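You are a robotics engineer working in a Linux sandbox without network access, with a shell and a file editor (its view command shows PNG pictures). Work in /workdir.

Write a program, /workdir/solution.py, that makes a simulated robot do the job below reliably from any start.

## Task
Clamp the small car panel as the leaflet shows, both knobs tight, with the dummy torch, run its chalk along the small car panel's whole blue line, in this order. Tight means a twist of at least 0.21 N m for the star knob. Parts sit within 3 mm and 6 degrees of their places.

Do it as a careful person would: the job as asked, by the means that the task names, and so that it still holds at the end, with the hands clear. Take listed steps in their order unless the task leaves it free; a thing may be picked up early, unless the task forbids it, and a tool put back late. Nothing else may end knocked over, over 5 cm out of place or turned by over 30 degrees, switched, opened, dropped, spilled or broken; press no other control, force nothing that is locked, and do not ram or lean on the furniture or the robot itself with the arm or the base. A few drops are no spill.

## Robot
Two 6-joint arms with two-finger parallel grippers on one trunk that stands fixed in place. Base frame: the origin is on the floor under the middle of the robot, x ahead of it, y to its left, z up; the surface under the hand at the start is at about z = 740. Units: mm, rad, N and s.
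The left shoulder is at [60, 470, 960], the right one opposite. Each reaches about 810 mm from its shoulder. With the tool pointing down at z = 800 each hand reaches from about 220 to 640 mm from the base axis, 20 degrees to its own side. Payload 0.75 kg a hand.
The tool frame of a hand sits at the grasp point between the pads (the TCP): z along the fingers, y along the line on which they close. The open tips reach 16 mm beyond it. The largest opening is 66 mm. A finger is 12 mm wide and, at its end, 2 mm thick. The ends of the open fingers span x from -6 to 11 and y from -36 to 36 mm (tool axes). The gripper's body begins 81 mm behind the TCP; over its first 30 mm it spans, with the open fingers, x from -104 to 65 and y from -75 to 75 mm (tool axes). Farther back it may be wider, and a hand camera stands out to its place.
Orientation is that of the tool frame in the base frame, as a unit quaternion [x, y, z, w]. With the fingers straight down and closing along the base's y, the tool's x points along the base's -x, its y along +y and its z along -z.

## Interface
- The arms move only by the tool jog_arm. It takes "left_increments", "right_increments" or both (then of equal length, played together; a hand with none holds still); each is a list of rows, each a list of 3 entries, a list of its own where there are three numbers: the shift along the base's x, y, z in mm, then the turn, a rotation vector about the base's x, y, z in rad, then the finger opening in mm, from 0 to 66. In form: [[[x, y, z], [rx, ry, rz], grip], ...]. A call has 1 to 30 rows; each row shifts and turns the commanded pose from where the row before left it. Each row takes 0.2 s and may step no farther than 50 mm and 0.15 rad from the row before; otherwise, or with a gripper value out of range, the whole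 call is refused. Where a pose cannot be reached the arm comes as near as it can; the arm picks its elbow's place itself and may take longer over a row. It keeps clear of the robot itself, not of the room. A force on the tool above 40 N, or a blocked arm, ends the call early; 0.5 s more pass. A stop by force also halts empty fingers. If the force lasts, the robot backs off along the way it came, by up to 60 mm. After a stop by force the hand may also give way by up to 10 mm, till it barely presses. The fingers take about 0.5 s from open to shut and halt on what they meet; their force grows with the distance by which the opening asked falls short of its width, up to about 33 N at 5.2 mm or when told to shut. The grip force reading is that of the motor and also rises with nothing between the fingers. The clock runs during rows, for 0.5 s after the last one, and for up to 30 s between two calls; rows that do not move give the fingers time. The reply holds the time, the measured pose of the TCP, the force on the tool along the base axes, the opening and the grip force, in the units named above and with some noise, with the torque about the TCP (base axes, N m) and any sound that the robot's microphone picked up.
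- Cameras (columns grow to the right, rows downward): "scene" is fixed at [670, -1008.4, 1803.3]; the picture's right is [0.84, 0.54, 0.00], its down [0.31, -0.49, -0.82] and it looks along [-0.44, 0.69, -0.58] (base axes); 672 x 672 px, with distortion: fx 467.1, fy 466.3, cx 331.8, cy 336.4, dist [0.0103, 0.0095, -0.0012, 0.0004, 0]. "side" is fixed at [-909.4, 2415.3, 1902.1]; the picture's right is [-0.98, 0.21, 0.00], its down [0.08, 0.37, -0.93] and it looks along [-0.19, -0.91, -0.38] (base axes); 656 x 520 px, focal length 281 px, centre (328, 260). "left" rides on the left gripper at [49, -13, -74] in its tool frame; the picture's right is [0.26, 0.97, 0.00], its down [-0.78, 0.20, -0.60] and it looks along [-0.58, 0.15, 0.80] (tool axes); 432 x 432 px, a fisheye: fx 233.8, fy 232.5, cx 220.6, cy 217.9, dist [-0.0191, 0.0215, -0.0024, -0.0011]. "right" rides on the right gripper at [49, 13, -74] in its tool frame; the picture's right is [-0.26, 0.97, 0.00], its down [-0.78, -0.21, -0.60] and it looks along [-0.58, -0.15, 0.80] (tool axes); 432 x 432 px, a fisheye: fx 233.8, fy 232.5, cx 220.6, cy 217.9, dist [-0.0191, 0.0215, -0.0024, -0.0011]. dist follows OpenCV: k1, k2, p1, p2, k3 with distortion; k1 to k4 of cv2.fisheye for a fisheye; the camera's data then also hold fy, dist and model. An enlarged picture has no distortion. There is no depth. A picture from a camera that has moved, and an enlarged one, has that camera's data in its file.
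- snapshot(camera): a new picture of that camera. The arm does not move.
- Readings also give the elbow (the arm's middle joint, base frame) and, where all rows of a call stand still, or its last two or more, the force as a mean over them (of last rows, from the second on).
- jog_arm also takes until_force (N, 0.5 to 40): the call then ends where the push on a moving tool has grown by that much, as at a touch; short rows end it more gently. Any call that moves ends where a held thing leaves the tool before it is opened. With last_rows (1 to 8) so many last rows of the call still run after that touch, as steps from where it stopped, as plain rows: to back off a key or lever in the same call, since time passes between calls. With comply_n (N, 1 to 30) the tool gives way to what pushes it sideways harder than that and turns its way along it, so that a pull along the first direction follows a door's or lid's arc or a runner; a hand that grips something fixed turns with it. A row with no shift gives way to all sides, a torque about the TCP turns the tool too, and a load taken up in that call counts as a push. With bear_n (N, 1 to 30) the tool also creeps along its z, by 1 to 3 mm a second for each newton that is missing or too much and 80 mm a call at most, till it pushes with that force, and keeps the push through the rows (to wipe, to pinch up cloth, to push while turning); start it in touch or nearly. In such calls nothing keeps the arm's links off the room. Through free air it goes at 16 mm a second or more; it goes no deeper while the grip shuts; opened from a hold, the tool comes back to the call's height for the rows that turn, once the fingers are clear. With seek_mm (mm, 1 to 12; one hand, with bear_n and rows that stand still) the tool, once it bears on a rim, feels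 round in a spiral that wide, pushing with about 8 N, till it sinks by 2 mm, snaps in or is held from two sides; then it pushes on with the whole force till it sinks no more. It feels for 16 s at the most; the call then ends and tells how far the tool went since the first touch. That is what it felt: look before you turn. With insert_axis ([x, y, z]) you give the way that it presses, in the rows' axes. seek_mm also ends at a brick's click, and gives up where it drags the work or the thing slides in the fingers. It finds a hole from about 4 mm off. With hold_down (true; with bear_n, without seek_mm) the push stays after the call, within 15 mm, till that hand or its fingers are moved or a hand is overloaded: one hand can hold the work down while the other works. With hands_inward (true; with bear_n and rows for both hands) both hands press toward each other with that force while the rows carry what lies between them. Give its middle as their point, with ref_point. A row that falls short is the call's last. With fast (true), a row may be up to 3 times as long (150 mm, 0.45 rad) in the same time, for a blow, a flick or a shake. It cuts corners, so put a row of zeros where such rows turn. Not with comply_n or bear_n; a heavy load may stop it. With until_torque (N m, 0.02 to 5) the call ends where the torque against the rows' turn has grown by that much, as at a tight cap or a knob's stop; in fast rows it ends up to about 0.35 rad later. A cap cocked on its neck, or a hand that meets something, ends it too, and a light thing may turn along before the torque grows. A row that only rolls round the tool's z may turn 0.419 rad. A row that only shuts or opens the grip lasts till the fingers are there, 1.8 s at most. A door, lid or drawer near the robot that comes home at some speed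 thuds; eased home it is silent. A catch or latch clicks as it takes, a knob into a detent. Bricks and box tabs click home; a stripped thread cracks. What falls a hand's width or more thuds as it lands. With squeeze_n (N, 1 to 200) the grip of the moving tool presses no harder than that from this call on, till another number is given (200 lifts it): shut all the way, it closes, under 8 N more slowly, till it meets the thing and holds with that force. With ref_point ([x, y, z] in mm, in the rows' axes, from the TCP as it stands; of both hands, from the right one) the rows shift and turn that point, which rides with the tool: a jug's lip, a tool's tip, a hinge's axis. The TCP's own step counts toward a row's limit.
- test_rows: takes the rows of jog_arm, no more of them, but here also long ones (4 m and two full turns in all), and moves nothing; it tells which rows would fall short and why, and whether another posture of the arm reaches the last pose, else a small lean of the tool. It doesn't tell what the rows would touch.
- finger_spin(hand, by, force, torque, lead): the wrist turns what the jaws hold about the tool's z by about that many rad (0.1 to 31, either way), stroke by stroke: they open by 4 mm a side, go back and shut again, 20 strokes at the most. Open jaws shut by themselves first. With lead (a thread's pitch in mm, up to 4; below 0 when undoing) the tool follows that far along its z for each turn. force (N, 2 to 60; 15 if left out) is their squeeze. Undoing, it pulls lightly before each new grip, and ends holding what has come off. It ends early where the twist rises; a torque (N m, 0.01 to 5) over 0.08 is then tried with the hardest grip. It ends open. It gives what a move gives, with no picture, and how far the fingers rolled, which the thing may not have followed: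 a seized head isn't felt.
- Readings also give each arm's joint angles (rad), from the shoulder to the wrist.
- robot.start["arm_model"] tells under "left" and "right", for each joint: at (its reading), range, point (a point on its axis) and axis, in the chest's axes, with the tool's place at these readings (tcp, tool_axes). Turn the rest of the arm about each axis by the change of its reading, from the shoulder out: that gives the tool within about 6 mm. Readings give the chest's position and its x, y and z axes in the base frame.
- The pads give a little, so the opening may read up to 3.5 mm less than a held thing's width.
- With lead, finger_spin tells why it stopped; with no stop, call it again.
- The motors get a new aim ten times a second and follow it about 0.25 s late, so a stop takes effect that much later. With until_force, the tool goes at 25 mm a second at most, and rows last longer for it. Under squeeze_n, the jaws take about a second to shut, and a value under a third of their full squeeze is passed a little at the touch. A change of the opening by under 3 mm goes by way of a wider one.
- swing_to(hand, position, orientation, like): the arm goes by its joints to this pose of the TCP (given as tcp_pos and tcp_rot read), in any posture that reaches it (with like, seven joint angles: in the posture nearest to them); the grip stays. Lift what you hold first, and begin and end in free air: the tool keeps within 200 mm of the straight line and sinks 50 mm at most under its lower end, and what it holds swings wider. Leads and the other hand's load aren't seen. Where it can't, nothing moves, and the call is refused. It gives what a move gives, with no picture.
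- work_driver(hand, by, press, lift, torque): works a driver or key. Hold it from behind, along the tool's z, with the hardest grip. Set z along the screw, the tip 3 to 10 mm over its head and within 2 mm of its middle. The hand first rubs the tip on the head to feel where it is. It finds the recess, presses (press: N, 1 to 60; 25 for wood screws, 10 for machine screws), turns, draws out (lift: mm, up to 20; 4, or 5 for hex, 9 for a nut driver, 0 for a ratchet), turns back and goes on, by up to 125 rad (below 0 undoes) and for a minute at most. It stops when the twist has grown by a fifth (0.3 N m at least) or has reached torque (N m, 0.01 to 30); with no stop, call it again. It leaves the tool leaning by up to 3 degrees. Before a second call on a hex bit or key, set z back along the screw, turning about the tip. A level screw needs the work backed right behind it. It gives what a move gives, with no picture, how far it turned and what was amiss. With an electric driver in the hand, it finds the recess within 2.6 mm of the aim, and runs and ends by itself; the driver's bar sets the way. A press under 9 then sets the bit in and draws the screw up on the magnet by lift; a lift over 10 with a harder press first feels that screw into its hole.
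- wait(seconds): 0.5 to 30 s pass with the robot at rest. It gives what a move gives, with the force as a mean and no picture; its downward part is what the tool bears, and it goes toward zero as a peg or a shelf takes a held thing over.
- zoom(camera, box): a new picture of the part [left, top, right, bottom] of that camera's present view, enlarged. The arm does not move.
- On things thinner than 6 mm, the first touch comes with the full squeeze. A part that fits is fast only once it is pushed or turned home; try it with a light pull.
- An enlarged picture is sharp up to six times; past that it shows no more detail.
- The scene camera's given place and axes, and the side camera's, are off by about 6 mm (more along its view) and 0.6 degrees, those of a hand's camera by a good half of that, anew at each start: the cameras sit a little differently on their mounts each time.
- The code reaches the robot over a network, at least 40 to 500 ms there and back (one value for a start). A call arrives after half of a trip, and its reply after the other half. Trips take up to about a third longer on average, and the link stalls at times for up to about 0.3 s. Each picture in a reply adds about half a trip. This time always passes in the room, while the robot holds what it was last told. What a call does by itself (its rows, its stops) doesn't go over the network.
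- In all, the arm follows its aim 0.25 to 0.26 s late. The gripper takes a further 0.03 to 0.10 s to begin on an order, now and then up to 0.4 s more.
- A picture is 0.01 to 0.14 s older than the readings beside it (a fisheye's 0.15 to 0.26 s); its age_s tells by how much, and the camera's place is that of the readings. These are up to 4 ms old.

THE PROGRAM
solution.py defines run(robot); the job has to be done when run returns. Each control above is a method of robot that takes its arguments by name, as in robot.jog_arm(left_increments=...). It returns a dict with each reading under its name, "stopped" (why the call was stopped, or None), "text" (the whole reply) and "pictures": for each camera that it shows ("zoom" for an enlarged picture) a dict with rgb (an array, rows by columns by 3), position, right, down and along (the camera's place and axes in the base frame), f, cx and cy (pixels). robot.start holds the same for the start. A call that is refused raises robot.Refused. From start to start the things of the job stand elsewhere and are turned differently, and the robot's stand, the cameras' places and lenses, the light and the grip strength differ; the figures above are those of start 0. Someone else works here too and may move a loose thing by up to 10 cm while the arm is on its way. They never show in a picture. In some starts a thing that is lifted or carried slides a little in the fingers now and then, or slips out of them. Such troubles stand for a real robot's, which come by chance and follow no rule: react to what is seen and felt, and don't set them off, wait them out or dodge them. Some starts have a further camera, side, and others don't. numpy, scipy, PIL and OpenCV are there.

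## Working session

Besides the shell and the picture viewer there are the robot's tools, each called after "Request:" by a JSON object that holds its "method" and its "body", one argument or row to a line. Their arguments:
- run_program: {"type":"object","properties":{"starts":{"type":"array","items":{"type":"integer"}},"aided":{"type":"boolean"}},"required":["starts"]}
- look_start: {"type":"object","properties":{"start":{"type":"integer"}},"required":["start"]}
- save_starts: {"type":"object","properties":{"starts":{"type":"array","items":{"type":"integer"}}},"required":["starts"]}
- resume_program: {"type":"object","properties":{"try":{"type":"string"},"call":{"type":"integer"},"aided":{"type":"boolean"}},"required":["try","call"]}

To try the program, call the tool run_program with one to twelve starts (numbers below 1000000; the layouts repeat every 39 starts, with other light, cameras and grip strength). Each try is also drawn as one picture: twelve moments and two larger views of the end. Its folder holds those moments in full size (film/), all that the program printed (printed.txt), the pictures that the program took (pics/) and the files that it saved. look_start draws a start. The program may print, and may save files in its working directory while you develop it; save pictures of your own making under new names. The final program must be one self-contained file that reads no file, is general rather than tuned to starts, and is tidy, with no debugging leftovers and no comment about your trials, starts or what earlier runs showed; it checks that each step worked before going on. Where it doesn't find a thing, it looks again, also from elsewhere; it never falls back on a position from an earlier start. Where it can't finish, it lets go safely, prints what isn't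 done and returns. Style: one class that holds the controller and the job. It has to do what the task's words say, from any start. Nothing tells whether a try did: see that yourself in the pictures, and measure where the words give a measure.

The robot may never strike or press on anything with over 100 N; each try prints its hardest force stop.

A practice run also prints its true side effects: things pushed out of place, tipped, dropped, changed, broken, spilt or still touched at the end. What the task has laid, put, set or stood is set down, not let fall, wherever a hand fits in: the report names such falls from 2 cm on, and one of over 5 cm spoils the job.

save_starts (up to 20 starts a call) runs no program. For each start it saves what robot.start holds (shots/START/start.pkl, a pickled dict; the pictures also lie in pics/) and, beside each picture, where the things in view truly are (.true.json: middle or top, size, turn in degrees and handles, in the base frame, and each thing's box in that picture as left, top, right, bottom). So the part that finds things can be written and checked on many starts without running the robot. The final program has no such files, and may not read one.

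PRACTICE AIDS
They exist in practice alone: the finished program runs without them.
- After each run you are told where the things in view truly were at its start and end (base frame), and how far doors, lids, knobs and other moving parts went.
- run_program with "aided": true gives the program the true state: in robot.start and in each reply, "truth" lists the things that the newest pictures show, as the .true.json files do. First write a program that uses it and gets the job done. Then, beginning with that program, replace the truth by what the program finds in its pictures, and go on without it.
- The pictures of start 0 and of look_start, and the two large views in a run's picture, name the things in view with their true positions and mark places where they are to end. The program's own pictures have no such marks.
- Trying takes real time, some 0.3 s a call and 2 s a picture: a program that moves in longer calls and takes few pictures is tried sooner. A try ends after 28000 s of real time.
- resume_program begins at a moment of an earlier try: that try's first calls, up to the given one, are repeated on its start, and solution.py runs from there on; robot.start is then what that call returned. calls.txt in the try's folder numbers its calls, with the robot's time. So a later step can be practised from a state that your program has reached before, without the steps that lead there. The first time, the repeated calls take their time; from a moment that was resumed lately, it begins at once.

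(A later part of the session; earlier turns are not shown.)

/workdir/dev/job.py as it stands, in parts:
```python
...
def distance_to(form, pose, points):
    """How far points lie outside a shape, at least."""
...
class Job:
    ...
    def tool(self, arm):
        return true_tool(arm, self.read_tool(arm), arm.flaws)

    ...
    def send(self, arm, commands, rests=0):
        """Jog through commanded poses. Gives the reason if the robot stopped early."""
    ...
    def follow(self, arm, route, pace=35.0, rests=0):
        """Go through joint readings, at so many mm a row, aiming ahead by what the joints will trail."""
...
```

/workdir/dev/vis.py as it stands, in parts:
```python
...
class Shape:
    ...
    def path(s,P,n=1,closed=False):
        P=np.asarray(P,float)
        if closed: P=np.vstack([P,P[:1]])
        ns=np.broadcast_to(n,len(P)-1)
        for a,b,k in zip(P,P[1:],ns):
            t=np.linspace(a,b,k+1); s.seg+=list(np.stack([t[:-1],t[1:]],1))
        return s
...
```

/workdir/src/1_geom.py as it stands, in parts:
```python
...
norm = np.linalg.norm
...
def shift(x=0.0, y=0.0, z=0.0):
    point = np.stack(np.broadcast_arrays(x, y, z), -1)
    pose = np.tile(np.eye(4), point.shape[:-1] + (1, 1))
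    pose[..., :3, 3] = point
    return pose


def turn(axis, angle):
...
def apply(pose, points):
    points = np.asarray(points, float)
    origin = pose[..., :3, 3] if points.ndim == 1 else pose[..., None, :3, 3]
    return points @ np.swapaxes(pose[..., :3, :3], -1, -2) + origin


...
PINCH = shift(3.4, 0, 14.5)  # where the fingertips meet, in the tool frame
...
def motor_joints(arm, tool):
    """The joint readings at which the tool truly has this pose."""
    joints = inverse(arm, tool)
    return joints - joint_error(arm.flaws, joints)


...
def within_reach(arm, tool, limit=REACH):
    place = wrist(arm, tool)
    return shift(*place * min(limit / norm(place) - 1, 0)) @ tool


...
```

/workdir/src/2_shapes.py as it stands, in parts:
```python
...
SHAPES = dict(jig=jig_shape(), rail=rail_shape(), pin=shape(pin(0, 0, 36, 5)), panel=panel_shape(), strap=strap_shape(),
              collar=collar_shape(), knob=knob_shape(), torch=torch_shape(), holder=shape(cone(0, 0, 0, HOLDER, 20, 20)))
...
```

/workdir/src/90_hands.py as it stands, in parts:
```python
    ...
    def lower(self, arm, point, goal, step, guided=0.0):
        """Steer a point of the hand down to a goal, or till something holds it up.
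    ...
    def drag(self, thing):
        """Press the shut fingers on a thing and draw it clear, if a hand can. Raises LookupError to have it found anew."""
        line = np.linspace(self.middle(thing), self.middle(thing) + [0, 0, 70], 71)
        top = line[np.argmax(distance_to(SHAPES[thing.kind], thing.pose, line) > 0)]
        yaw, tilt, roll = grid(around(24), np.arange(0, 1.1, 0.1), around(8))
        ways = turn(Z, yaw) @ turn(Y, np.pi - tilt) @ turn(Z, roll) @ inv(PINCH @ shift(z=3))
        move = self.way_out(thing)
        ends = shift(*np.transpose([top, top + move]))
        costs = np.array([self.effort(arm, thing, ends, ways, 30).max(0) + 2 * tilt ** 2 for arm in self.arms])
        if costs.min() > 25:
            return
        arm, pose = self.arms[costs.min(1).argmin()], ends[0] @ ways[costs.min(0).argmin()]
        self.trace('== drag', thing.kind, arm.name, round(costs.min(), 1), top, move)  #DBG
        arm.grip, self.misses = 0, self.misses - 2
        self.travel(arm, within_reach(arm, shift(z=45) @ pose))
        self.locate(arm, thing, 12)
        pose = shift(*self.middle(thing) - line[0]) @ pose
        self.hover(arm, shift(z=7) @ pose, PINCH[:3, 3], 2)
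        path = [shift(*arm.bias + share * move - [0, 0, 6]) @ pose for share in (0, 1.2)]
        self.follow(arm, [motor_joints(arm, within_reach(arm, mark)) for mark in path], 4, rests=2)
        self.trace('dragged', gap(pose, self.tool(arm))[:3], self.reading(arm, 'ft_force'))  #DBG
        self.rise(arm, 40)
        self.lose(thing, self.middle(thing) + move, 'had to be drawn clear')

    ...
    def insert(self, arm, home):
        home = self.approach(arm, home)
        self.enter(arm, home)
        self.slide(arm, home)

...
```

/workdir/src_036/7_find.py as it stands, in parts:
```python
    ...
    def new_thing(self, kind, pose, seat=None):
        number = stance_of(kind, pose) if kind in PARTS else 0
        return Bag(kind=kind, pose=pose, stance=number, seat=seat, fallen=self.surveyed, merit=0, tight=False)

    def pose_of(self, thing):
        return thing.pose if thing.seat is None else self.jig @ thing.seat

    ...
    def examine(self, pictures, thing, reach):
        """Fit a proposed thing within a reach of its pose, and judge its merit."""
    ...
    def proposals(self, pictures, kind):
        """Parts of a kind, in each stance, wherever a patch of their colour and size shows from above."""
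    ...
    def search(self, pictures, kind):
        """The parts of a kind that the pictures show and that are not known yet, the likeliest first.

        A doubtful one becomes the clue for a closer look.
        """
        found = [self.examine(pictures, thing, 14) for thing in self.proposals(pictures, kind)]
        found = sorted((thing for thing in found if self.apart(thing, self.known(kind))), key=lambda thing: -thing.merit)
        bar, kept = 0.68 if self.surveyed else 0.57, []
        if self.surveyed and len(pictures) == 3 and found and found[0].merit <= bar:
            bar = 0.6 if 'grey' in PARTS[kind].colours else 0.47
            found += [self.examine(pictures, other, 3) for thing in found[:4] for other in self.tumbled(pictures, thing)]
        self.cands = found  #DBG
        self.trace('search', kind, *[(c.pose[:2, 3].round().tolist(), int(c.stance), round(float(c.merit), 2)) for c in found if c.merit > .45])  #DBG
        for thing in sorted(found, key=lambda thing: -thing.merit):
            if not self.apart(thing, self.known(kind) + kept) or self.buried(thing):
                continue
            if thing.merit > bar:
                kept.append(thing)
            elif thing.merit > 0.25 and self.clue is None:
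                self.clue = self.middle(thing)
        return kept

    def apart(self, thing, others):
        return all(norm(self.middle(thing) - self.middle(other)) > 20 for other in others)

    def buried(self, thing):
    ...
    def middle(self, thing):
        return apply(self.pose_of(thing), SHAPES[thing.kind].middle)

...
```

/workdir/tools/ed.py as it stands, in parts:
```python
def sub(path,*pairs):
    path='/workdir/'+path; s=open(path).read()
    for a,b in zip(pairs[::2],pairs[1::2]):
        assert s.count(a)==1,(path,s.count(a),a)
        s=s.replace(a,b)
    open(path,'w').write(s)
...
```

```bash
cd /workdir && cat src/2_shapes.py; cat tools/sv.py; cat build.sh; cat dev/full.py; cat dev/harness.py
```

```text
# ---------------------------------------------------------------- shapes
# A shape has edges that show in a picture, cones whose outline shows, and convex solids that hide and block.

def circle(x, y, radius, count):
    return np.c_[x + radius * np.cos(around(count)), y + radius * np.sin(around(count))]


def box(x0, x1, y0, y1):
    return np.array([[x0, y0], [x1, y0], [x1, y1], [x0, y1]], float)


def level(outline, z):
    return np.c_[outline, np.full(len(outline), z)]


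def edge(points, step=1.0):
    pieces = []
        marks = np.linspace(a, b, max(round(norm(np.subtract(a, b)) / step), 1) + 1)
        pieces += [('edge', piece) for piece in zip(marks, marks[1:])]
    return pieces


def rim(outline, z, step=1.0):
    return edge(level(np.vstack([outline, outline[:1]]), z), step)


def ring(x, y, z, radius):
    count = int(12 + 4 * radius)
    return rim(circle(x, y, radius / np.cos(np.pi / count), count), z, 5)


def solid(*layers):
    return [('solid', np.vstack(layers))]


def cone(x, y, z0, z1, r0, r1):
    return [('cone', (x, y, z0, z1, r0, r1))] + solid(level(circle(x, y, r0, 14), z0), level(circle(x, y, r1, 14), z1))


def prism(outline, z0, z1, step=1.0):
    uprights = [piece for x, y in outline for piece in edge([(x, y, z0), (x, y, z1)], step)]
    return rim(outline, z0, step) + rim(outline, z1, step) + uprights + solid(level(outline, z0), level(outline, z1))


def shape(pieces):
    edges, cones, solids = ([data for kind, data in pieces if kind == wanted] for wanted in ('edge', 'cone', 'solid'))
    corners = np.vstack(solids)
    middle = (corners.min(0) + corners.max(0)) / 2
    return Bag(edges=np.reshape(edges, (-1, 2, 3)), cones=cones, hulls=solids, corners=corners, middle=middle,
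               radius=norm(corners - middle, axis=1).max(),
               solids=[np.unique(ConvexHull(points).equations.round(5), axis=0) for points in solids])


def finger_shape(opening):
    pieces = []
    for side in (-1, 1):
        def placed(points):
            return (np.array(points) + [0, opening / 2, 0]) * [1, side, 1]
        tip = placed([[-12.3, 2.9, -15], [-1.6, 0, 16.1], [8.3, 0, 16.1], [8.3, 1.7, 16.1], [14.75, 14.9, -15],
                      [14.75, 2.9, -15], [-1.6, 1.7, 16.1], [-12.3, 14.9, -15]])
        waist = placed(level(box(-19, 21.5, 4.5, 23), -40))
        pieces += edge(tip[:5], 1.5) + solid(tip) + solid(tip[tip[:, 2] < 0], waist)
        pieces += solid(waist, placed(level(box(-23, 30, 5, 26), -48)), placed(level(box(-23, 29, 5, 26), -62)),
                        placed(level(box(-23, 23, 5, 26), -90)))
    return shape(pieces)


PLATE, RAIL_X, DOWEL_Y, PIN_Y, STUD_Y, POST_Y, STUD_TOP = 15.0, 102.0, -74.8, -15.0, 47.2, 73.2, 72.8
DOME_TOP, CHALK_RADIUS, HOLDER = 52.4, 3.0, 55.0


def jig_shape():
    pieces = prism(box(-149.5, 149.5, -104.6, 104.6), 0, PLATE, 3) + rim(box(-35.25, 35.25, -95.4, -78.7), PLATE, 2)
    for x in (-RAIL_X, RAIL_X):
        for y, top, taper, tip in ((DOWEL_Y, 27, 3, 1.8), (POST_Y, 48, 3, 1.8), (STUD_Y, STUD_TOP, 0.9, 3.05)):
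            pieces += cone(x, y, PLATE, top - taper, 3.95, 3.95)
            pieces += ring(x, y, PLATE, 3.95) + ring(x, y, top - taper, 3.95) + ring(x, y, top, tip)
        pieces += ring(x, STUD_Y, 53.3, 3.95)
    return shape(pieces)


def rail_shape():
    heel = box(-15, 15, 59.5, 89)
    return shape(prism(box(-15, 15, -89, 89), 0, 20, 2) + rim(heel, 22, 2) + solid(level(heel, 20), level(heel, 22))
                 + ring(0, -74, 20, 4.7) + ring(0, -14.3, 20, 5.6) + ring(0, 48, 20, 4.7) + ring(0, 74, 22, 4.7))


def pin(x, foot, top, radius):
    """What shows of a pin above a rim of some radius."""
    return (cone(x, 0, foot, top - 8, 5, 5) + cone(x, 0, top - 8, top, 5, 2) + ring(x, 0, foot, radius)
            + ring(x, 0, top, 2))


def blue_line(count, middle):
    """Points along the panel's blue line, given the pose of its middle, and the dome's normal at each."""
    x = np.linspace(-66.2, 66.2, count)
    normals = np.c_[72.6 * x / 70 ** 2, 0 * x, 1 + 0 * x] @ middle[:3, :3].T
    points = np.c_[x, 11 * np.sin(np.pi * x / 66.2), -36.3 * (x / 70) ** 2]
    return apply(middle, points), normals / norm(normals, axis=1)[:, None]


def dome(top):
    """The panel's dome and its blue line, with the middle of that at a height."""
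    line, normals = blue_line(70, shift(z=top))
    across = np.cross(np.gradient(line, axis=0), normals)
    across *= 2 / norm(across, axis=1)[:, None]
    x, y = grid(np.linspace(-82, 82, 11), [-27, 27])
    return edge(line + across, 9) + edge(line - across, 9) + solid(np.c_[x, y, top - 2.4 - 48 * (x / 82) ** 2])


def panel_shape():
    half = np.array([[-115, -45], [115, -45], [124, -36], [124, 36]])
    flange = np.vstack([half, -half])
    return shape(rim(flange, 2, 2) + rim(box(-82.15, 82.15, -28, 28), 2, 3) + ring(-RAIL_X, 0, 2, 5.9)
                 + ring(RAIL_X, 0, 2, 5.9) + solid(level(flange, 0), level(flange, 2)) + dome(DOME_TOP))


def strap_shape():
    outline = np.array([[-4.9, -41.5], [4.9, -41.5], [12, -28.6], [12, 41.5], [-12, 41.5], [-12, -28.6]])
    return shape(prism(outline, 0, 12, 1.5) + ring(0, 1.6, 12, 4.7) + ring(0, 27.6, 12, 4.7))


def collar_shape():
    return shape(cone(0, 0, 0, 7.3, 11, 11) + ring(0, 0, 0, 11) + ring(0, 0, 7.3, 11) + ring(0, 0, 8, 10.3)
                 + ring(0, 0, 8, 5.2))


def knob_shape():
    star = circle(0, 0, 15.7 + 1.28 * np.cos(6 * around(96)), 96)
    pieces = rim(star, 9.1, 5) + rim(star, 22.7, 5) + ring(0, 0, 22.7, 4.5)
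    pieces += cone(0, 0, 0, 9.1, 9, 9) + ring(0, 0, 0, 9) + ring(0, 0, 0, 4.5) + ring(0, 0, 9, 9)
    for outline in [circle(0, 0, 14.35, 12)] + [star[np.r_[-4:5:2, 44:53:2] + 16 * lobe] for lobe in range(3)]:
        pieces += solid(level(outline, 9.1), level(outline, 22.7))
    return shape(pieces)


def torch_shape():
    cones = ((0, 2.8, 0.8, 2.9), (2.8, 12.5, 2.9, 2.9), (12.5, 40.6, 3.9, 12.4), (40.6, 128.5, 12.4, 12.4))
    rings = ((0, 0.8), (2.8, 2.9), (12.5, 3.9), (50.5, 12.4), (112.1, 12.4), (122, 12.4), (128.5, 12.4), (130, 11))
    return shape(sum([cone(0, 0, *sizes) for sizes in cones] + [ring(0, 0, *sizes) for sizes in rings], []))


SHAPES = dict(jig=jig_shape(), rail=rail_shape(), pin=shape(pin(0, 0, 36, 5)), panel=panel_shape(), strap=strap_shape(),
              collar=collar_shape(), knob=knob_shape(), torch=torch_shape(), holder=shape(cone(0, 0, 0, HOLDER, 20, 20)))


# ---------------------------------------------------------------- parts

def table(columns, **rows):
    return {kind: Bag(**dict(zip(columns.split(), row))) for kind, row in rows.items()}


def stance(colour, size, height, period=2 * np.pi, rest=np.eye(4), better=0):
    """A way for a part to rest.

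    It has the colour, size and height of a patch that shows from above, the turn that leaves it the same, its pose on
    the ground, and the number of the better stance into which one hold can bring it (None if it must be dragged over).
    """
    return Bag(colour=colour, size=size, height=height, period=period, rest=rest, better=better)


def lying(height, middle, angle=np.pi / 2):
    return shift(-middle, 0, height) @ turn(Y, angle)


def edgewise(colour, width, length, height):
    return [stance(colour, (height, length), width - 4, rest=lying(width / 2, side * height, side * np.pi), better=None)
            for side in (0.5, -0.5)]


# The first stance of a part is the upright one. Grey parts have it twice, to be told on a grey ground too.
PARTS = table('count colours stances',
              panel=(1, ['grey'], [stance('grey', (248, 90), 3, np.pi),
                                   stance('ink', (130, 16), 42, np.pi, turn(Z, -0.14))]),
              torch=(1, ['dark', 'gold'], [stance('dark', (24, 24), 70, 0),
                                           stance('gold', (22, 22), 14, rest=lying(12.4, 37))]),
              rail=(2, ['grey'], [stance('grey', (32, 178), 13), stance('pale', (32, 178), 18),
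                                  *edgewise('pale', 30, 178, 20)]),
              strap=(2, ['yellow'], [stance('yellow', (24, 80), 8), *edgewise('yellow', 24, 80, 12)]),
              knob=(2, ['red'], [stance('red', (32, 32), 17, np.pi / 3),
                                 stance('red', (30, 30), 17, rest=lying(6.9, 12, 0.88)),
                                 stance('red', (16, 32), 17, rest=lying(16.6, 16)),
                                 stance('red', (32, 32), 9, np.pi / 3, lying(23, 0, np.pi), better=2)]),
              pin=(2, ['gold'], [stance('gold', (16, 16), 17, 0), stance('gold', (36, 12), 5, rest=lying(5, 17))]),
              collar=(2, ['grey'], [stance('grey', (20, 20), 6, 0), stance('shade', (8, 8), 6, 0)]))
FLAT_TOPS = dict(rail=20, panel=2, strap=12)

# How each part is held: the width between the fingertips, where they may meet, their headings, how far out of square
# they may come at it, how many turns of the part hold alike, the axis about which it is taken not to turn in the
# fingers, and its weight (N).
ACROSS = [np.pi / 2, -np.pi / 2]
HOLDS = table('width points yaws slant spins steady weight',
              panel=(56, [(x, 0, 28) for x in (0, -10, 10, -20, 20)], [0], 0.2, 2, [], 1.5),
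              torch=(25, [(0, 0, 105)], [0], 0, 24, [Z], 0.7),
              rail=(30, [(0, y, 12) for y in (5, -20, 30, -40, 45, -55, 60)], ACROSS, 0.3, 1, [Y], 2.7),
              strap=(24, [(0, y, 7) for y in (3, -18, 18, 33)], ACROSS, 0.3, 1, [Y], 0.6),
              knob=(32, [(0, 0, 16)], [0], 0.2, 24, [], 0.2),
              pin=(10, [(0, 0, 24)], [0], 0, 24, [Z], 0.2),
              collar=(22, [(0, 0, 5), (0, 0, 7)], [0], 0, 24, [Z], 0.2))

# What guides a part into its seat, each with its origin in the middle of its top.
STUD = shape(cone(0, 0, -12, -0.9, 3.95, 3.95) + ring(0, 0, -0.9, 3.95) + ring(0, 0, 0, 3.05))
SOCKET = shape(ring(0, 0, 0, 5.6) + solid(level(box(-9, 9, -9, 9), -1), level(box(-9, 9, -9, 9), 0)))
PINS = shape([piece for x in (-RAIL_X, RAIL_X)
              for piece in pin(x, -16, 0, 5.3) + rim(box(x - 15, x + 15, -74.8, 73.7), -16, 6)])
PIN_HEAD = shape(pin(0, 20, 36, 5.3))
LINE = shape(dome(0))

# Where each part sits on the jig (on its +x side), its guide, how far that stands above the seat, the height from
# which the part slides home by itself, how far it may be tipped about each axis, and the y of its guide hole.
SEATS = table('place guide entry slide tip hole',
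              rail=((RAIL_X, -0.8, PLATE), STUD, STUD_TOP - PLATE, 6, (0.04, 0.025, 0.015), 48),
              pin=((RAIL_X, PIN_Y, PLATE), SOCKET, 20, 10, (0.05, 0.05, 0.1), 0),
              panel=((0, PIN_Y, 35), PINS, 16, 5, (0.26, 0.03, 0.003), 0),
              strap=((RAIL_X, 45.6, 37), STUD, STUD_TOP - 37, 6, (0.06, 0.06, 0.03), 1.6),
              collar=((RAIL_X, STUD_Y, 49), STUD, STUD_TOP - 49, 11, (0.1, 0.1, 0.1), 0),
              knob=((RAIL_X, STUD_Y, 64.5), STUD, STUD_TOP - 64.5, 3.5, (0.03, 0.03, 0.1), 0),
              torch=(None, None, HOLDER, 12, (0.03, 0.03, 0.1), 0))
MOUNTED = [kind for kind in SEATS if SEATS[kind].place]
RELAY_COST = 2.5
PECKS = [(0, 0), (1.4, 0), (-1.4, 0), (0.7, 1.2), (-0.7, -1.2), (0.7, -1.2), (-0.7, 1.2), (2.8, 0), (-2.8, 0), (4.2, 0)]
EASINGS = [(0, 1.5), (1.2, 2.5), (-1.2, 2.5), (0, -1)]
WIGGLE = np.outer([1, 1, 0, -1, -1, 0], [0, 4, 0]).tolist() + np.outer([1, 1, 0, -1, -1, 0], [1.5, 0, 0]).tolist()
COLLAR_TOP, KNOB_GRIP, KNOB_GAPE, PITCH = 57.0, 15.0, 54.0, 1.25
TIGHT = 0.21  # N m


def is_tight(twists):
    """Whether a knob has resisted with well over the twist asked, or with safely more for several steps."""
    return max(twists, default=0) > 1.6 * TIGHT or sum(twist > 1.2 * TIGHT for twist in twists) > 3


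def grips(kind, slanting):
    """The tool poses, in a part's frame, that can take it, and the cost of each.

    Those of the first row are square to the part. With the others it swings square as the fingers shut.
    """
    hold = HOLDS[kind]
    slants = hold.slant * np.array([0, -0.5, 0.5, -1, 1] if slanting and hold.slant else [0])
    skew, side = np.array(grid(slants if hold.spins < 3 else [0], slants))[..., None]
    index, yaw, tilt = grid(range(len(hold.points)), hold.yaws, around(80))
    points = np.array(hold.points)[index]
    poses = shift(*points.T) @ turn(Z, yaw + skew) @ turn(X, side) @ turn(Y, np.pi - tilt)
    off_centre = norm(points - points[0], axis=1) / (8 if kind == 'panel' else 25)
    return poses @ inv(PINCH), off_centre ** 2 + (side / 0.12) ** 2 + (skew / 0.12) ** 2


def spins(kind):
    return turn(Z, around(HOLDS[kind].spins))


def lobes(kind):
    """The turns about its axis that make a round part look different."""
    return turn(Z, around(36)[:6 if kind == 'knob' else 1])


def attitudes(kind):
    """The ways for a part to lean: any for a round one; a long one keeps about its heading."""
    if HOLDS[kind].spins > 2:
        yaw, pitch = grid(around(24), np.arange(0.3, dict(knob=3, collar=1.6).get(kind, 2.2), 0.3))
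        return turn(Z, yaw) @ turn(Y, pitch)
    yaw, sway, pitch, roll = grid([0, np.pi], [-0.06, 0, 0.06], [-0.3, -0.15, 0, 0.15, 0.3], np.arange(-4, 5) * 0.35)
    return turn(Z, yaw + sway) @ turn(X, pitch) @ turn(Y, roll / (4 if kind == 'panel' else 1))


def stance_of(kind, pose):
    return np.argmax([way.rest[Z, :3] @ pose[Z, :3] if HOLDS[kind].spins < 3 else -abs(lean(way.rest) - lean(pose))
                      for way in PARTS[kind].stances])


def gape(kind):
    """The opening with which the fingers go round a part."""
    return min(OPEN, HOLDS[kind].width + 12)


def leans(thing):
    return lean(thing.pose @ inv(PARTS[thing.kind].stances[thing.stance].rest)) > 0.06


def settled(thing):
    """A loose thing's pose, put level unless it plainly leans."""
    rest = PARTS[thing.kind].stances[thing.stance].rest
    return thing.pose if leans(thing) else upright(thing.pose @ inv(rest)) @ rest


def looseness(thing, slide, rock):
    """The covariance of a loose thing that may slide, and whose ends may rise or sink, by so many mm."""
    form, way = SHAPES[thing.kind], PARTS[thing.kind].stances[thing.stance]
    swing = [*np.divide(way.size[::-1], max(way.size)) * rock / form.radius, 0.1 if way.period else 0.001]
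    return spread(slide, swing, shift(*form.middle) @ inv(way.rest)) + spread(0, [0, 0, 0.1 * (thing.kind == 'knob')])


# offline search on the pictures that a run pickled at take_stock
from st import *
from common import *
KIND={'jig rail':'rail','locating pin':'pin','small car panel':'panel','jig strap':'strap','thrust collar':'collar','star knob':'knob','dummy torch':'torch'}
def stock(run,n=None):
    f=sorted(glob.glob('/workdir/runs/%s/dbg/*_stock.pkl'%run)); f=f[0] if n is None else [x for x in f if int(x.split('/')[-1][:4])<=int(n)][-1]
    d,P,T=pickle.load(open(f,'rb')); j=Job.__new__(Job); vars(j).update(d); j.trace=lambda *w:None; j.T=T; j.surveyed=bool(j.things)
    for p in P: p.image=cv2.GaussianBlur(np.float32(p.rgb),(0,0),0.8); Job.register(p)
    return j,P
if __name__=='__main__':
  for run in sys.argv[1:]:
    j,P=stock(run); t=time.time()
    if os.environ.get('V'): j.trace=lambda *w:print('  ',*w) if w[0] in('search',) and w[1] in os.environ['V'] else None
    j.map_ground(P); j.take_stock(P,PARTS); T=truth(int(run.split('start')[1])%39)
    print(run,'t%.0f'%(time.time()-t),*['%s%d %.0f(%.2f)'%(x.kind,x.stance,min([norm(j.middle(x)-t['centre']) for t in T if KIND.get(t['name'])==x.kind],default=-1),x.merit) for x in j.things if x.kind!='holder'],'truth',sum(t['name'] in KIND for t in T))
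    pickle.dump((0,{k:v for k,v in vars(j).items() if k not in('trace','room','cands')}),open('/workdir/runs/%s/new_survey.pkl'%run,'wb'))
cd /workdir; cat src/[0-9]*.py > dev/job.py
import sys; sys.path.insert(0,'/workdir/dev')
from harness import *
def run(robot):
    j=begin(robot)
    try: j.work()
    except Exception: traceback.print_exc(file=sys.stdout); print(traceback.format_exc().splitlines()[-1],file=sys.__stdout__); j.mark('error')
import sys,os,pickle,time,traceback,json,glob
sys.path[:0]=['/workdir/dev','/workdir/tools']
import job
from job import *
from common import save,mosaic
cv2.setNumThreads(1)
class Proxy:
    def __init__(s,robot): s.r=robot; s.start=robot.start; s.Refused=robot.Refused; s.n=0; s.rgb=None; s.truth=[]
    def __getattr__(s,name):
        def call(**k):
            s.n+=1; o=getattr(s.r,name)(**k)
            if o.get('pictures'): s.rgb=list(o['pictures'].values())[0]['rgb']
            if o.get('truth'): s.truth=o['truth']
            if o.get('stopped'): print('   [%d] STOP'%s.n,name,o['stopped'])
            if o.get('sound') or o.get('sounds'): print('   [%d] SOUND'%s.n,o.get('sound') or o.get('sounds'))
            return o
        return call
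class Dev(Job):
    keep=True
    def trace(s,*w): print('%d %.0f'%(s.robot.n,s.readings['time']),*w)
    def picture(s,arm,box=None):
        p=Job.picture(s,arm,box); p.rgb=s.robot.rgb; p.n=s.robot.n; return p
    def show(s,tag,pictures,form,sight,screens):
        os.makedirs('dbg',exist_ok=True)
        for p in pictures:
            sc=648/p.rgb.shape[0]; f='dbg/%04d.jpg'%p.n
            im=getattr(p,'drawn',None)
            if im is None: im=p.drawn=cv2.resize(p.rgb,None,fx=sc,fy=sc,interpolation=cv2.INTER_CUBIC)
            for x,y in (visible(p,form,sight.pose,screens).pixels+0.5)*sc-0.5: cv2.circle(im,(int(round(x*16)),int(round(y*16))),9,(255,0,255) if tag=='seat' else (0,255,0),-1,cv2.LINE_AA,4)
            cv2.putText(im,'%d %s %.2f'%(p.n,tag,sight.score),(4,40 if tag=='seat' else 20),0,.6,(255,255,0),2)
            save(f,im)
        if s.keep:
            slim=[Bag(**{**vars(p),'image':None,'grain':None,'hues':None,'drawn':None,'screens':None}) for p in pictures]
            name=[k for k,v in SHAPES.items() if v is form]
            for p in slim: p.arm=Bag(**{**vars(p.arm),'sample':None})
            pickle.dump(dict(pictures=slim,kind=name[0] if name else 'assembly',sight=sight,things=s.things,jig=s.jig,truth=s.robot.truth),open('dbg/%04d_%s.pkl'%(pictures[0].n,tag),'wb'))
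    def slim(s): return {k:v for k,v in vars(s).items() if k not in('robot','room','cands') and not callable(v)}
    def take_stock(s,pictures,kinds):
        os.makedirs('dbg',exist_ok=True); keep=[a.sample for a in s.arms]
        P=[Bag(**{**vars(p),'image':None,'grain':None,'hues':None,'drawn':None,'screens':None}) for p in pictures]
        for a in s.arms: a.sample=None
        pickle.dump((s.slim(),P,s.robot.truth),open('dbg/%04d_stock.pkl'%s.robot.n,'wb'))
        for a,k in zip(s.arms,keep): a.sample=k
        Job.take_stock(s,pictures,kinds)
    def mark(s,name):
        s.readings.update(s.robot.wait(seconds=0.5))
        pickle.dump((s.robot.n,s.slim()),open('mark_%s.pkl'%name,'wb'))
        s.trace('MARK',name,'real %.0f cpu %.0f'%(time.time()-T0,time.process_time()))
def begin(robot,state=None):
    global T0; T0=time.time()
    sys.stdout=open('log.txt','w',buffering=1); np.set_printoptions(precision=1,suppress=True,linewidth=200)
    p=Proxy(robot)
    if state is None: return Dev(p)
    j=Dev.__new__(Dev); p.n,d=pickle.load(open('/workdir/runs/'+state,'rb')); vars(j).update(d); j.robot=p
    j.room=np.dstack([depth(j.heights<j.table+step) for step in TERRACES])
    print('resume: time',robot.start.get('time'),'saved',j.readings['time'])
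    return j
def steps(j,todo):
    try:
        for name,f in todo: f(); j.mark(name)
    except Exception: traceback.print_exc(file=sys.stdout); print(traceback.format_exc().splitlines()[-1],file=sys.__stdout__); j.mark('error')
```

```bash
cd /workdir && pkill -f tools/dry.py; cp -r src src_037 && cat > tmp/e.py <<'EOF'
import sys; sys.path.insert(0,'/workdir/tools')
from ed import *
sub('src/7_find.py',
"""        found = [self.examine(pictures, thing, 14) for thing in self.proposals(pictures, kind)]
""",
"""        found = [self.examine(pictures, thing, 14) for thing in self.proposals(pictures, kind)]
        twins = [self.new_thing(kind, thing.pose @ RAIL_TWIN) for thing in found if kind == 'rail' and thing.merit > 0.4]
        found += [self.examine(pictures, twin, 4) for twin in twins]
""",
"""        return all(norm(self.middle(thing) - self.middle(other)) > 20 for other in others)
""",
"""        middle = self.middle(thing)
        return all(norm(middle - self.middle(other)) > 20
                   and distance_to(SHAPES[other.kind], self.pose_of(other), middle) > 0 for other in others)
""")
sub('src/2_shapes.py',
"""FLAT_TOPS = dict(rail=20, panel=2, strap=12)
""",
"""FLAT_TOPS = dict(rail=20, panel=2, strap=12)
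RAIL_TWIN = shift(y=-28) @ turn(Z, np.pi)  # Turned so, a rail still has three of its four holes in the same places.
""")
sub('src/90_hands.py',
"""        path = [shift(*arm.bias + share * move - [0, 0, 6]) @ pose for share in (0, 1.2)]
        self.follow(arm, [motor_joints(arm, within_reach(arm, mark)) for mark in path], 4, rests=2)
""",
"""        self.lower(arm, PINCH[:3, 3], apply(pose, PINCH[:3, 3]) - [0, 0, 12], 3)
        self.send(arm, shift(*np.outer(1.2 * move, np.linspace(0, 1, 10))) @ shift(z=-2) @ arm.command, rests=2)
""")
EOF
python3 tmp/e.py && sh build.sh && cat src/1_geom.py | sed -n 1,210p; cat dev/drag.py; grep -n "def distance_to" -A12 src/*.py
```

```text
"""Clamp the small car panel in the trim jig, then chalk its blue line.

Lengths are in mm and angles in rad. A pose is a 4 x 4 matrix; most helpers also take stacks of poses.
"""
from copy import copy
from types import SimpleNamespace as Bag

import cv2
import numpy as np
from scipy.optimize import least_squares
from scipy.spatial import ConvexHull
from scipy.spatial.transform import Rotation

X, Y, Z = range(3)
norm = np.linalg.norm
inv = np.linalg.inv


# ---------------------------------------------------------------- poses

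def shift(x=0.0, y=0.0, z=0.0):
    point = np.stack(np.broadcast_arrays(x, y, z), -1)
    pose = np.tile(np.eye(4), point.shape[:-1] + (1, 1))
    pose[..., :3, 3] = point
    return pose


def turn(axis, angle):
    pose = np.tile(np.eye(4), np.shape(angle) + (1, 1))
    i, j = (axis + 1) % 3, (axis + 2) % 3
    pose[..., i, i] = pose[..., j, j] = np.cos(angle)
    pose[..., j, i] = np.sin(angle)
    pose[..., i, j] = -np.sin(angle)
    return pose


def twist(six):
    """The pose of a shift and a rotation vector."""
    pose = shift(*six[:3])
    pose[:3, :3] = Rotation.from_rotvec(six[3:]).as_matrix()
    return pose


def untwist(pose):
    return np.r_[pose[:3, 3], Rotation.from_matrix(pose[:3, :3]).as_rotvec()]


def gap(start, end):
    """The shift and the turn, in base axes, that lead from one pose to another."""
    return np.r_[end[:3, 3] - start[:3, 3], untwist(end @ inv(start))[3:]]


def nudged(pose, six):
    """The pose after a shift and a turn about its own origin, both in base axes."""
    return shift(*pose[:3, 3]) @ twist(six) @ shift(*-pose[:3, 3]) @ pose


def apply(pose, points):
    points = np.asarray(points, float)
    origin = pose[..., :3, 3] if points.ndim == 1 else pose[..., None, :3, 3]
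    return points @ np.swapaxes(pose[..., :3, :3], -1, -2) + origin


def heading(pose):
    return np.arctan2(pose[..., 1, 0], pose[..., 0, 0])


def lean(pose):
    return np.arccos(np.clip(pose[..., 2, 2], -1, 1))


def upright(pose):
    return shift(*pose[:3, 3]) @ turn(Z, heading(pose))


def spread(slide, swing, frame=np.eye(4)):
    """The covariance of a pose that may slide along and swing about the axes of a frame."""
    axes = frame[:3, :3]
    lever = np.block([[axes, np.cross(frame[:3, 3], axes.T).T], [np.zeros((3, 3)), axes]])
    return lever @ np.diag(np.r_[np.ones(3) * slide, np.ones(3) * swing] ** 2) @ lever.T


def grid(*axes):
    return [values.ravel() for values in np.meshgrid(*axes, indexing='ij')]


def around(count):
    return np.arange(count) * 2 * np.pi / count


# ---------------------------------------------------------------- arms

UPPER_ARM, FOREARM, HAND = 305.85, 300.0, 199.7
PINCH = shift(3.4, 0, 14.5)  # where the fingertips meet, in the tool frame
OPEN, REACH = 66.0, 593.0
BEAM = np.array([112, -125])  # x and z, from a shoulder, of the top front edge of the beam that bears the arms
SAGGED = np.array([0, 1, 1, 0, 0, 0])  # the sense in which the joints go when an arm sinks
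FLAWS = [0.018, 0.012, 0.012, 0.04, 0.04, 0.045, 0.02, 0.04]  # usual sizes of what joint_error takes


def forward(arm, joints):
    """The tool pose for waist, shoulder, elbow, forearm roll, wrist pitch and wrist roll."""
    q = np.moveaxis(joints, -1, 0)
    return (shift(*arm.shoulder) @ turn(Z, q[0]) @ turn(Y, q[1]) @ shift(z=UPPER_ARM) @ turn(Y, q[2])
            @ shift(z=FOREARM) @ turn(Z, q[3]) @ turn(Y, q[4]) @ turn(Z, q[5]) @ shift(z=HAND))


def wrist(arm, tool):
    return apply(tool, [0, 0, -HAND]) - arm.shoulder


def inverse(arm, tool):
    """The joints for a tool pose; beyond its reach the arm points straight at it."""
    x, y, z = np.moveaxis(wrist(arm, tool), -1, 0)
    bend = np.arccos(np.clip((x * x + y * y + z * z - UPPER_ARM ** 2 - FOREARM ** 2) / (2 * UPPER_ARM * FOREARM), -1, 1))
    waist = np.arctan2(y, x)
    dip = np.arctan2(np.hypot(x, y), z) - np.arctan2(FOREARM * np.sin(bend), UPPER_ARM + FOREARM * np.cos(bend))
    rest = turn(Y, -dip - bend) @ turn(Z, -waist) @ tool
    return np.stack([waist, dip, bend, np.arctan2(rest[..., 1, 2], rest[..., 0, 2]), lean(rest),
                     np.arctan2(rest[..., 2, 1], -rest[..., 2, 0])], -1)


def levers(joints):
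    """How far the wrist stands out from the shoulder and from the elbow, in metres."""
    outer = FOREARM * np.sin(joints[..., 1] + joints[..., 2]) / 1000
    return UPPER_ARM * np.sin(joints[..., 1]) / 1000 + outer, outer


def joint_error(flaws, joints):
    """True minus read joints: six offsets, and the give of shoulder and elbow under their load."""
    error = flaws[..., :6] + 0 * joints
    error[..., 1:3] += flaws[..., 6:] * np.stack(levers(joints), -1)
    return error


def true_tool(arm, read, flaws):
    joints = inverse(arm, read)
    return forward(arm, joints + joint_error(flaws, joints))


def motor_joints(arm, tool):
    """The joint readings at which the tool truly has this pose."""
    joints = inverse(arm, tool)
    return joints - joint_error(arm.flaws, joints)


def lead(joints, sense, load):
    """How far each motor's aim must lie ahead of a joint that moves in this sense, for weight and friction."""
    inner, outer = levers(joints)
    weight = np.array([0, (0.045 + load / 265) * inner, 0.0105 + load / 130 * outer, 0, 0.003, 0])
    friction = np.array([0.004, 0.002 + 0.026 * inner, 0.002 + 0.028 * outer, 0, 0, 0])
    return friction * sense - weight


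def facing(arm, point, tilt, side=0.0, roll=0.0):
    """A tool pose at a point with the fingers down, tilted away from the shoulder."""
    waist = np.arctan2(point[1] - arm.shoulder[1], point[0] - arm.shoulder[0])
    return shift(*point) @ turn(Z, waist) @ turn(Y, np.pi - tilt) @ turn(X, side) @ turn(Z, roll)


def strain(arm, tool):
    """How awkward tool poses are for an arm; infinite where it cannot work."""
    q = np.abs(np.moveaxis(inverse(arm, tool), -1, 0))
    place = wrist(arm, tool)
    total = 2 * np.maximum((norm(place, axis=-1) - 565) / (REACH - 565), 0) ** 2
    for value, easy, limit in ((norm(place, axis=-1), 540, REACH), (-norm(place[..., :2], axis=-1), -230, -150),
                               (q[1], 1.3, 1.39), (q[3], 1.0, 2.2), (-q[4], -0.5, -0.2), (q[4], 1.5, 2.0),
                               (q[5], 2.3, 2.9)):
        excess = np.maximum(value - easy, 0) / (limit - easy)
        total = total + np.where(excess < 1, excess ** 2, np.inf)
    return total


def within_reach(arm, tool, limit=REACH):
    place = wrist(arm, tool)
    return shift(*place * min(limit / norm(place) - 1, 0)) @ tool


def tipped(arm, tools, point, play, limit=REACH - 2):
    """Tool poses, tipped about one of their points till the wrist is within a limit.

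    The columns of the play are the greatest turns allowed, as rotation vectors in base axes.
    """
    pivot, place = apply(tools, point), wrist(arm, tools)
    reach = norm(place, axis=-1, keepdims=True)
    gains = np.cross(place, arm.shoulder - pivot) / reach @ play
    gain = norm(gains, axis=-1, keepdims=True)
    swing = np.clip((reach - limit) / gain, 0, 1) * gains / gain @ play.T
    result = tools.copy()
    result[..., :3, :3] = Rotation.from_rotvec(swing).as_matrix() @ tools[..., :3, :3]
    result[..., :3, 3] += pivot - apply(result, point)
    return result


def hand_balls(opening):
    """Balls (x, y, z, radius) in the tool frame that cover a hand, with a margin round its body."""
    balls = [(50, 0, -92, 30), (-60, 0, -114, 32), (-86, 0, -114, 31), (0, 0, -150, 50), (0, 0, -200, 55)]
    balls += [(x, y, -102, 30) for x in (-12, 12) for y in (-55, -20, 20, 55)]
    for xs, y, z, radius in (((-4, 3.4, 9), 1, 15, 1.2), ((-3, 9), 3, 7, 3), ((-4, 9), 5.5, -3, 5),
                             ((-7, 10), 9, -17, 8), ((-8, 14), 14, -42, 14), ((-10, 16), 22, -65, 22)):
        balls += [(x, side * (opening / 2 + y), z, radius) for x in xs for side in (-1, 1)]
    return np.array(balls)


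def forearm_points(arm, tools):
    joints = inverse(arm, tools)
    joints[..., 3:] = 0
    return apply(forward(arm, joints), [[0, 0, -HAND - back] for back in (60, 120, 180)])


import sys; sys.path.insert(0,'/workdir/dev')
from harness import *
NAME={'jig rail':'rail','locating pin':'pin','small car panel':'panel','jig strap':'strap','thrust collar':'collar','star knob':'knob','dummy torch':'torch'}
def tell(j,kind): j.trace('NOW',kind,[(int(t.stance),j.middle(t).round().tolist()) for t in j.known(kind)],[(x['centre'],x.get('tilt')) for x in j.robot.truth if NAME.get(x['name'])==kind])
def guarded(j,name,f,*a):
    try: f(j,*a); j.trace('PASSED',name,*a)
    except Exception as e:
        traceback.print_exc(file=sys.stdout); j.trace('FAILED',name,*a,e)
        for arm in j.arms:
            if arm.held is not None: j.let_go(arm)
def plain(j,kind):
    t=j.known(kind)[0]; tell(j,kind)
    try: j.drag(t)
    except LookupError as e: print(e)
    j.misses=0; j.recover(kind); tell(j,kind)
def again(j,kind,others):
    def step():
        j.recover(kind); tell(j,kind)
        t=[t for t in j.known(kind) if not any(t is o for o in others)][0]
        p=j.fetch(t,j.free_places(t,0,20)[::7].reshape(-1,4,4)); j.set_down(p.arm,p.goal)
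    j.persist(step)
def edge_test(j,kind):
    t,*others=j.known(kind)
    p=j.fetch(t,j.free_places(t,0,35)[::3].reshape(-1,4,4)); arm=p.arm; w=HOLDS[kind].width/2
    poses=[p.goal@shift(z=2)@turn(Y,s*1.2)@shift(x=-s*w) for s in(1,-1)]
    pose=min(poses,key=lambda q:norm(wrist(arm,q@inv(arm.in_hand))))
    tool=pose@inv(arm.in_hand); B=j.hand(arm); lift=max(j.table+8-(apply(tool,B[:,:3])[:,2]-B[:,3]).min(),0); j.trace('lift',lift,strain(arm,tool))
    j.travel(arm,shift(z=lift+3)@tool); j.let_go(arm)
    try: j.lose(t,j.middle(t),'rolled')
    except LookupError: pass
    again(j,kind,others)
def wedge(j,kind):
    t=min(j.known(kind),key=lambda t:abs(depth(j.trays)-depth(~j.trays))[cell_of(t.pose[:2,3])]); others=[o for o in j.known(kind) if o is not t]
    rim=j.trays&(depth(j.trays)<6); pts=np.c_[MAP_X[rim],MAP_Y[rim]]-t.pose[:2,3]; v=pts[norm(pts,axis=1).argmin()]
    j.way_out=lambda thing:np.r_[v*(1-8/norm(v)),0]
    try: j.drag(t)
    except LookupError as e: print(e)
    del j.way_out; j.misses=0
    again(j,kind,others)
def stage(j,kind):
    def assign(kind):
        P=Job.assign(j,kind)[:1]; P[0].cost=999; return P
    j.assign=assign
    try: j.lay_out(kind)
    finally: del j.assign
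def run(robot):
    j=begin(robot)
    try:
        j.survey(); j.mark('parts')
        for a in (('wedge',wedge,'strap'),('plain',plain,'knob'),('wedge',wedge,'collar'),('edge',edge_test,'strap'),('edge',edge_test,'rail'),('plain',plain,'rail'),('stage',stage,'knob')): guarded(j,*a)
    except Exception: traceback.print_exc(file=sys.stdout); print(traceback.format_exc().splitlines()[-1],file=sys.__stdout__)
src/3_vision.py:157:def distance_to(form, pose, points):
src/3_vision.py-158-    """How far points lie outside a shape, at least."""
src/3_vision.py-159-    points = apply(inv(pose), points)
src/3_vision.py-160-    result = norm(points - form.middle, axis=-1) - form.radius
src/3_vision.py-161-    near = result < 70
src/3_vision.py-162-    result[near] = np.min([(points[near] @ planes[:, :3].T + planes[:, 3]).max(1) for planes in form.solids], 0)
src/3_vision.py-163-    return result
src/3_vision.py-164-
src/3_vision.py-165-
```

```bash
cd /workdir && cat > tmp/e.py <<'EOF'
import sys; sys.path.insert(0,'/workdir/tools')
from ed import *
sub('src/7_find.py',
"""self.pose_of(other), middle) > 0 for""","""self.pose_of(other), [middle])[0] > 0 for""")
sub('src/90_hands.py',
"""        self.send(arm, shift(*np.outer(1.2 * move, np.linspace(0, 1, 10))) @ shift(z=-2) @ arm.command, rests=2)
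""",
"""        end = within_reach(arm, shift(*arm.bias + 1.2 * move - [0, 0, 4]) @ self.tool(arm))
        self.follow(arm, [motor_joints(arm, end)], 4, rests=2)
""")
EOF
python3 tmp/e.py && sh build.sh && ls runs | tail -30; export OPENBLAS_NUM_THREADS=1; cd tools; (timeout 550 python3 sv.py 036_start7 036_start18 036_start8 036_start48 036_start49 2>&1 | cut -c1-330 > ../tmp/sv1.txt) & (timeout 550 python3 sv.py 036_start56 035_start0 035_start2 035_start3 035_start5 2>&1 | cut -c1-330 > ../tmp/sv2.txt); wait; cat ../tmp/sv1.txt ../tmp/sv2.txt
```

```text
029_start7
029_start8
030_start11
031_start1
031_start13
031_start15
031_start17
031_start18
031_start4
031_start5
031_start8
032_start17
033_start17
034_start17
035_start0
035_start13
035_start18
035_start2
035_start3
035_start5
035_start7
035_start8
036_start18
036_start48
036_start49
036_start56
036_start7
036_start8
037_start39
037_start42
036_start7 t24 panel0 5(0.82) torch0 4(0.69) rail0 6(0.72) rail0 5(0.64) strap0 5(0.84) strap0 7(0.77) knob0 6(0.84) knob0 225(0.79) pin0 6(0.80) pin0 450(0.76) collar0 5(0.79) collar0 5(0.77) truth 10
036_start18 t23 panel0 3(0.87) torch0 2(0.72) rail0 3(0.78) rail0 4(0.67) strap0 4(0.83) strap0 3(0.79) knob0 4(0.82) knob0 4(0.81) pin0 4(0.80) pin0 3(0.78) collar0 4(0.84) collar0 4(0.77) truth 12
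036_start8 t22 panel0 6(0.77) torch0 5(0.74) rail0 6(0.80) rail0 6(0.64) strap0 5(0.84) strap0 5(0.80) knob0 6(0.86) knob0 148(0.78) pin0 6(0.79) pin0 6(0.74) collar0 7(0.81) collar0 6(0.81) truth 11
036_start48 t21 panel0 3(0.84) torch0 5(0.69) rail0 4(0.79) rail0 3(0.66) strap0 3(0.80) strap0 4(0.77) knob0 2(0.86) knob0 2(0.85) pin0 2(0.78) pin0 2(0.63) collar0 3(0.79) collar0 4(0.74) truth 12
036_start49 t23 panel0 3(0.87) torch0 4(0.67) rail0 4(0.77) rail0 3(0.68) strap0 8(0.79) strap0 6(0.72) knob0 6(0.83) knob0 7(0.82) pin0 4(0.77) pin0 1(0.77) collar0 5(0.81) collar0 5(0.75) truth 12
036_start56 t25 panel0 9(0.89) torch0 12(0.72) rail0 6(0.82) rail0 8(0.76) strap0 8(0.91) strap0 7(0.87) knob0 7(0.81) knob0 10(0.80) pin0 6(0.80) pin0 8(0.79) collar0 10(0.78) collar0 11(0.74) truth 12
035_start0 t24 panel0 9(0.88) torch0 8(0.72) rail0 7(0.78) rail0 9(0.67) strap0 4(0.89) strap0 5(0.79) knob0 7(0.82) knob0 6(0.81) pin0 5(0.79) pin0 7(0.74) collar0 5(0.79) collar0 7(0.77) truth 12
035_start2 t23 panel0 3(0.86) torch0 6(0.67) rail0 4(0.72) rail0 4(0.67) strap0 4(0.83) strap0 2(0.67) knob0 2(0.79) knob0 4(0.79) pin0 3(0.80) pin0 4(0.80) collar0 6(0.78) collar0 5(0.71) truth 12
035_start3 t21 panel0 2(0.84) torch0 5(0.67) rail0 3(0.76) rail0 1(0.68) strap0 3(0.83) strap0 4(0.81) knob0 2(0.82) knob0 3(0.77) pin0 2(0.78) pin0 1(0.74) collar0 4(0.81) collar0 4(0.75) truth 12
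035_start5 t21 panel0 4(0.89) torch0 4(0.72) rail0 4(0.77) rail0 4(0.67) strap0 5(0.87) strap0 4(0.87) knob0 5(0.85) knob0 4(0.83) pin0 5(0.81) pin0 471(0.79) collar0 3(0.82) collar0 4(0.78) truth 11
```

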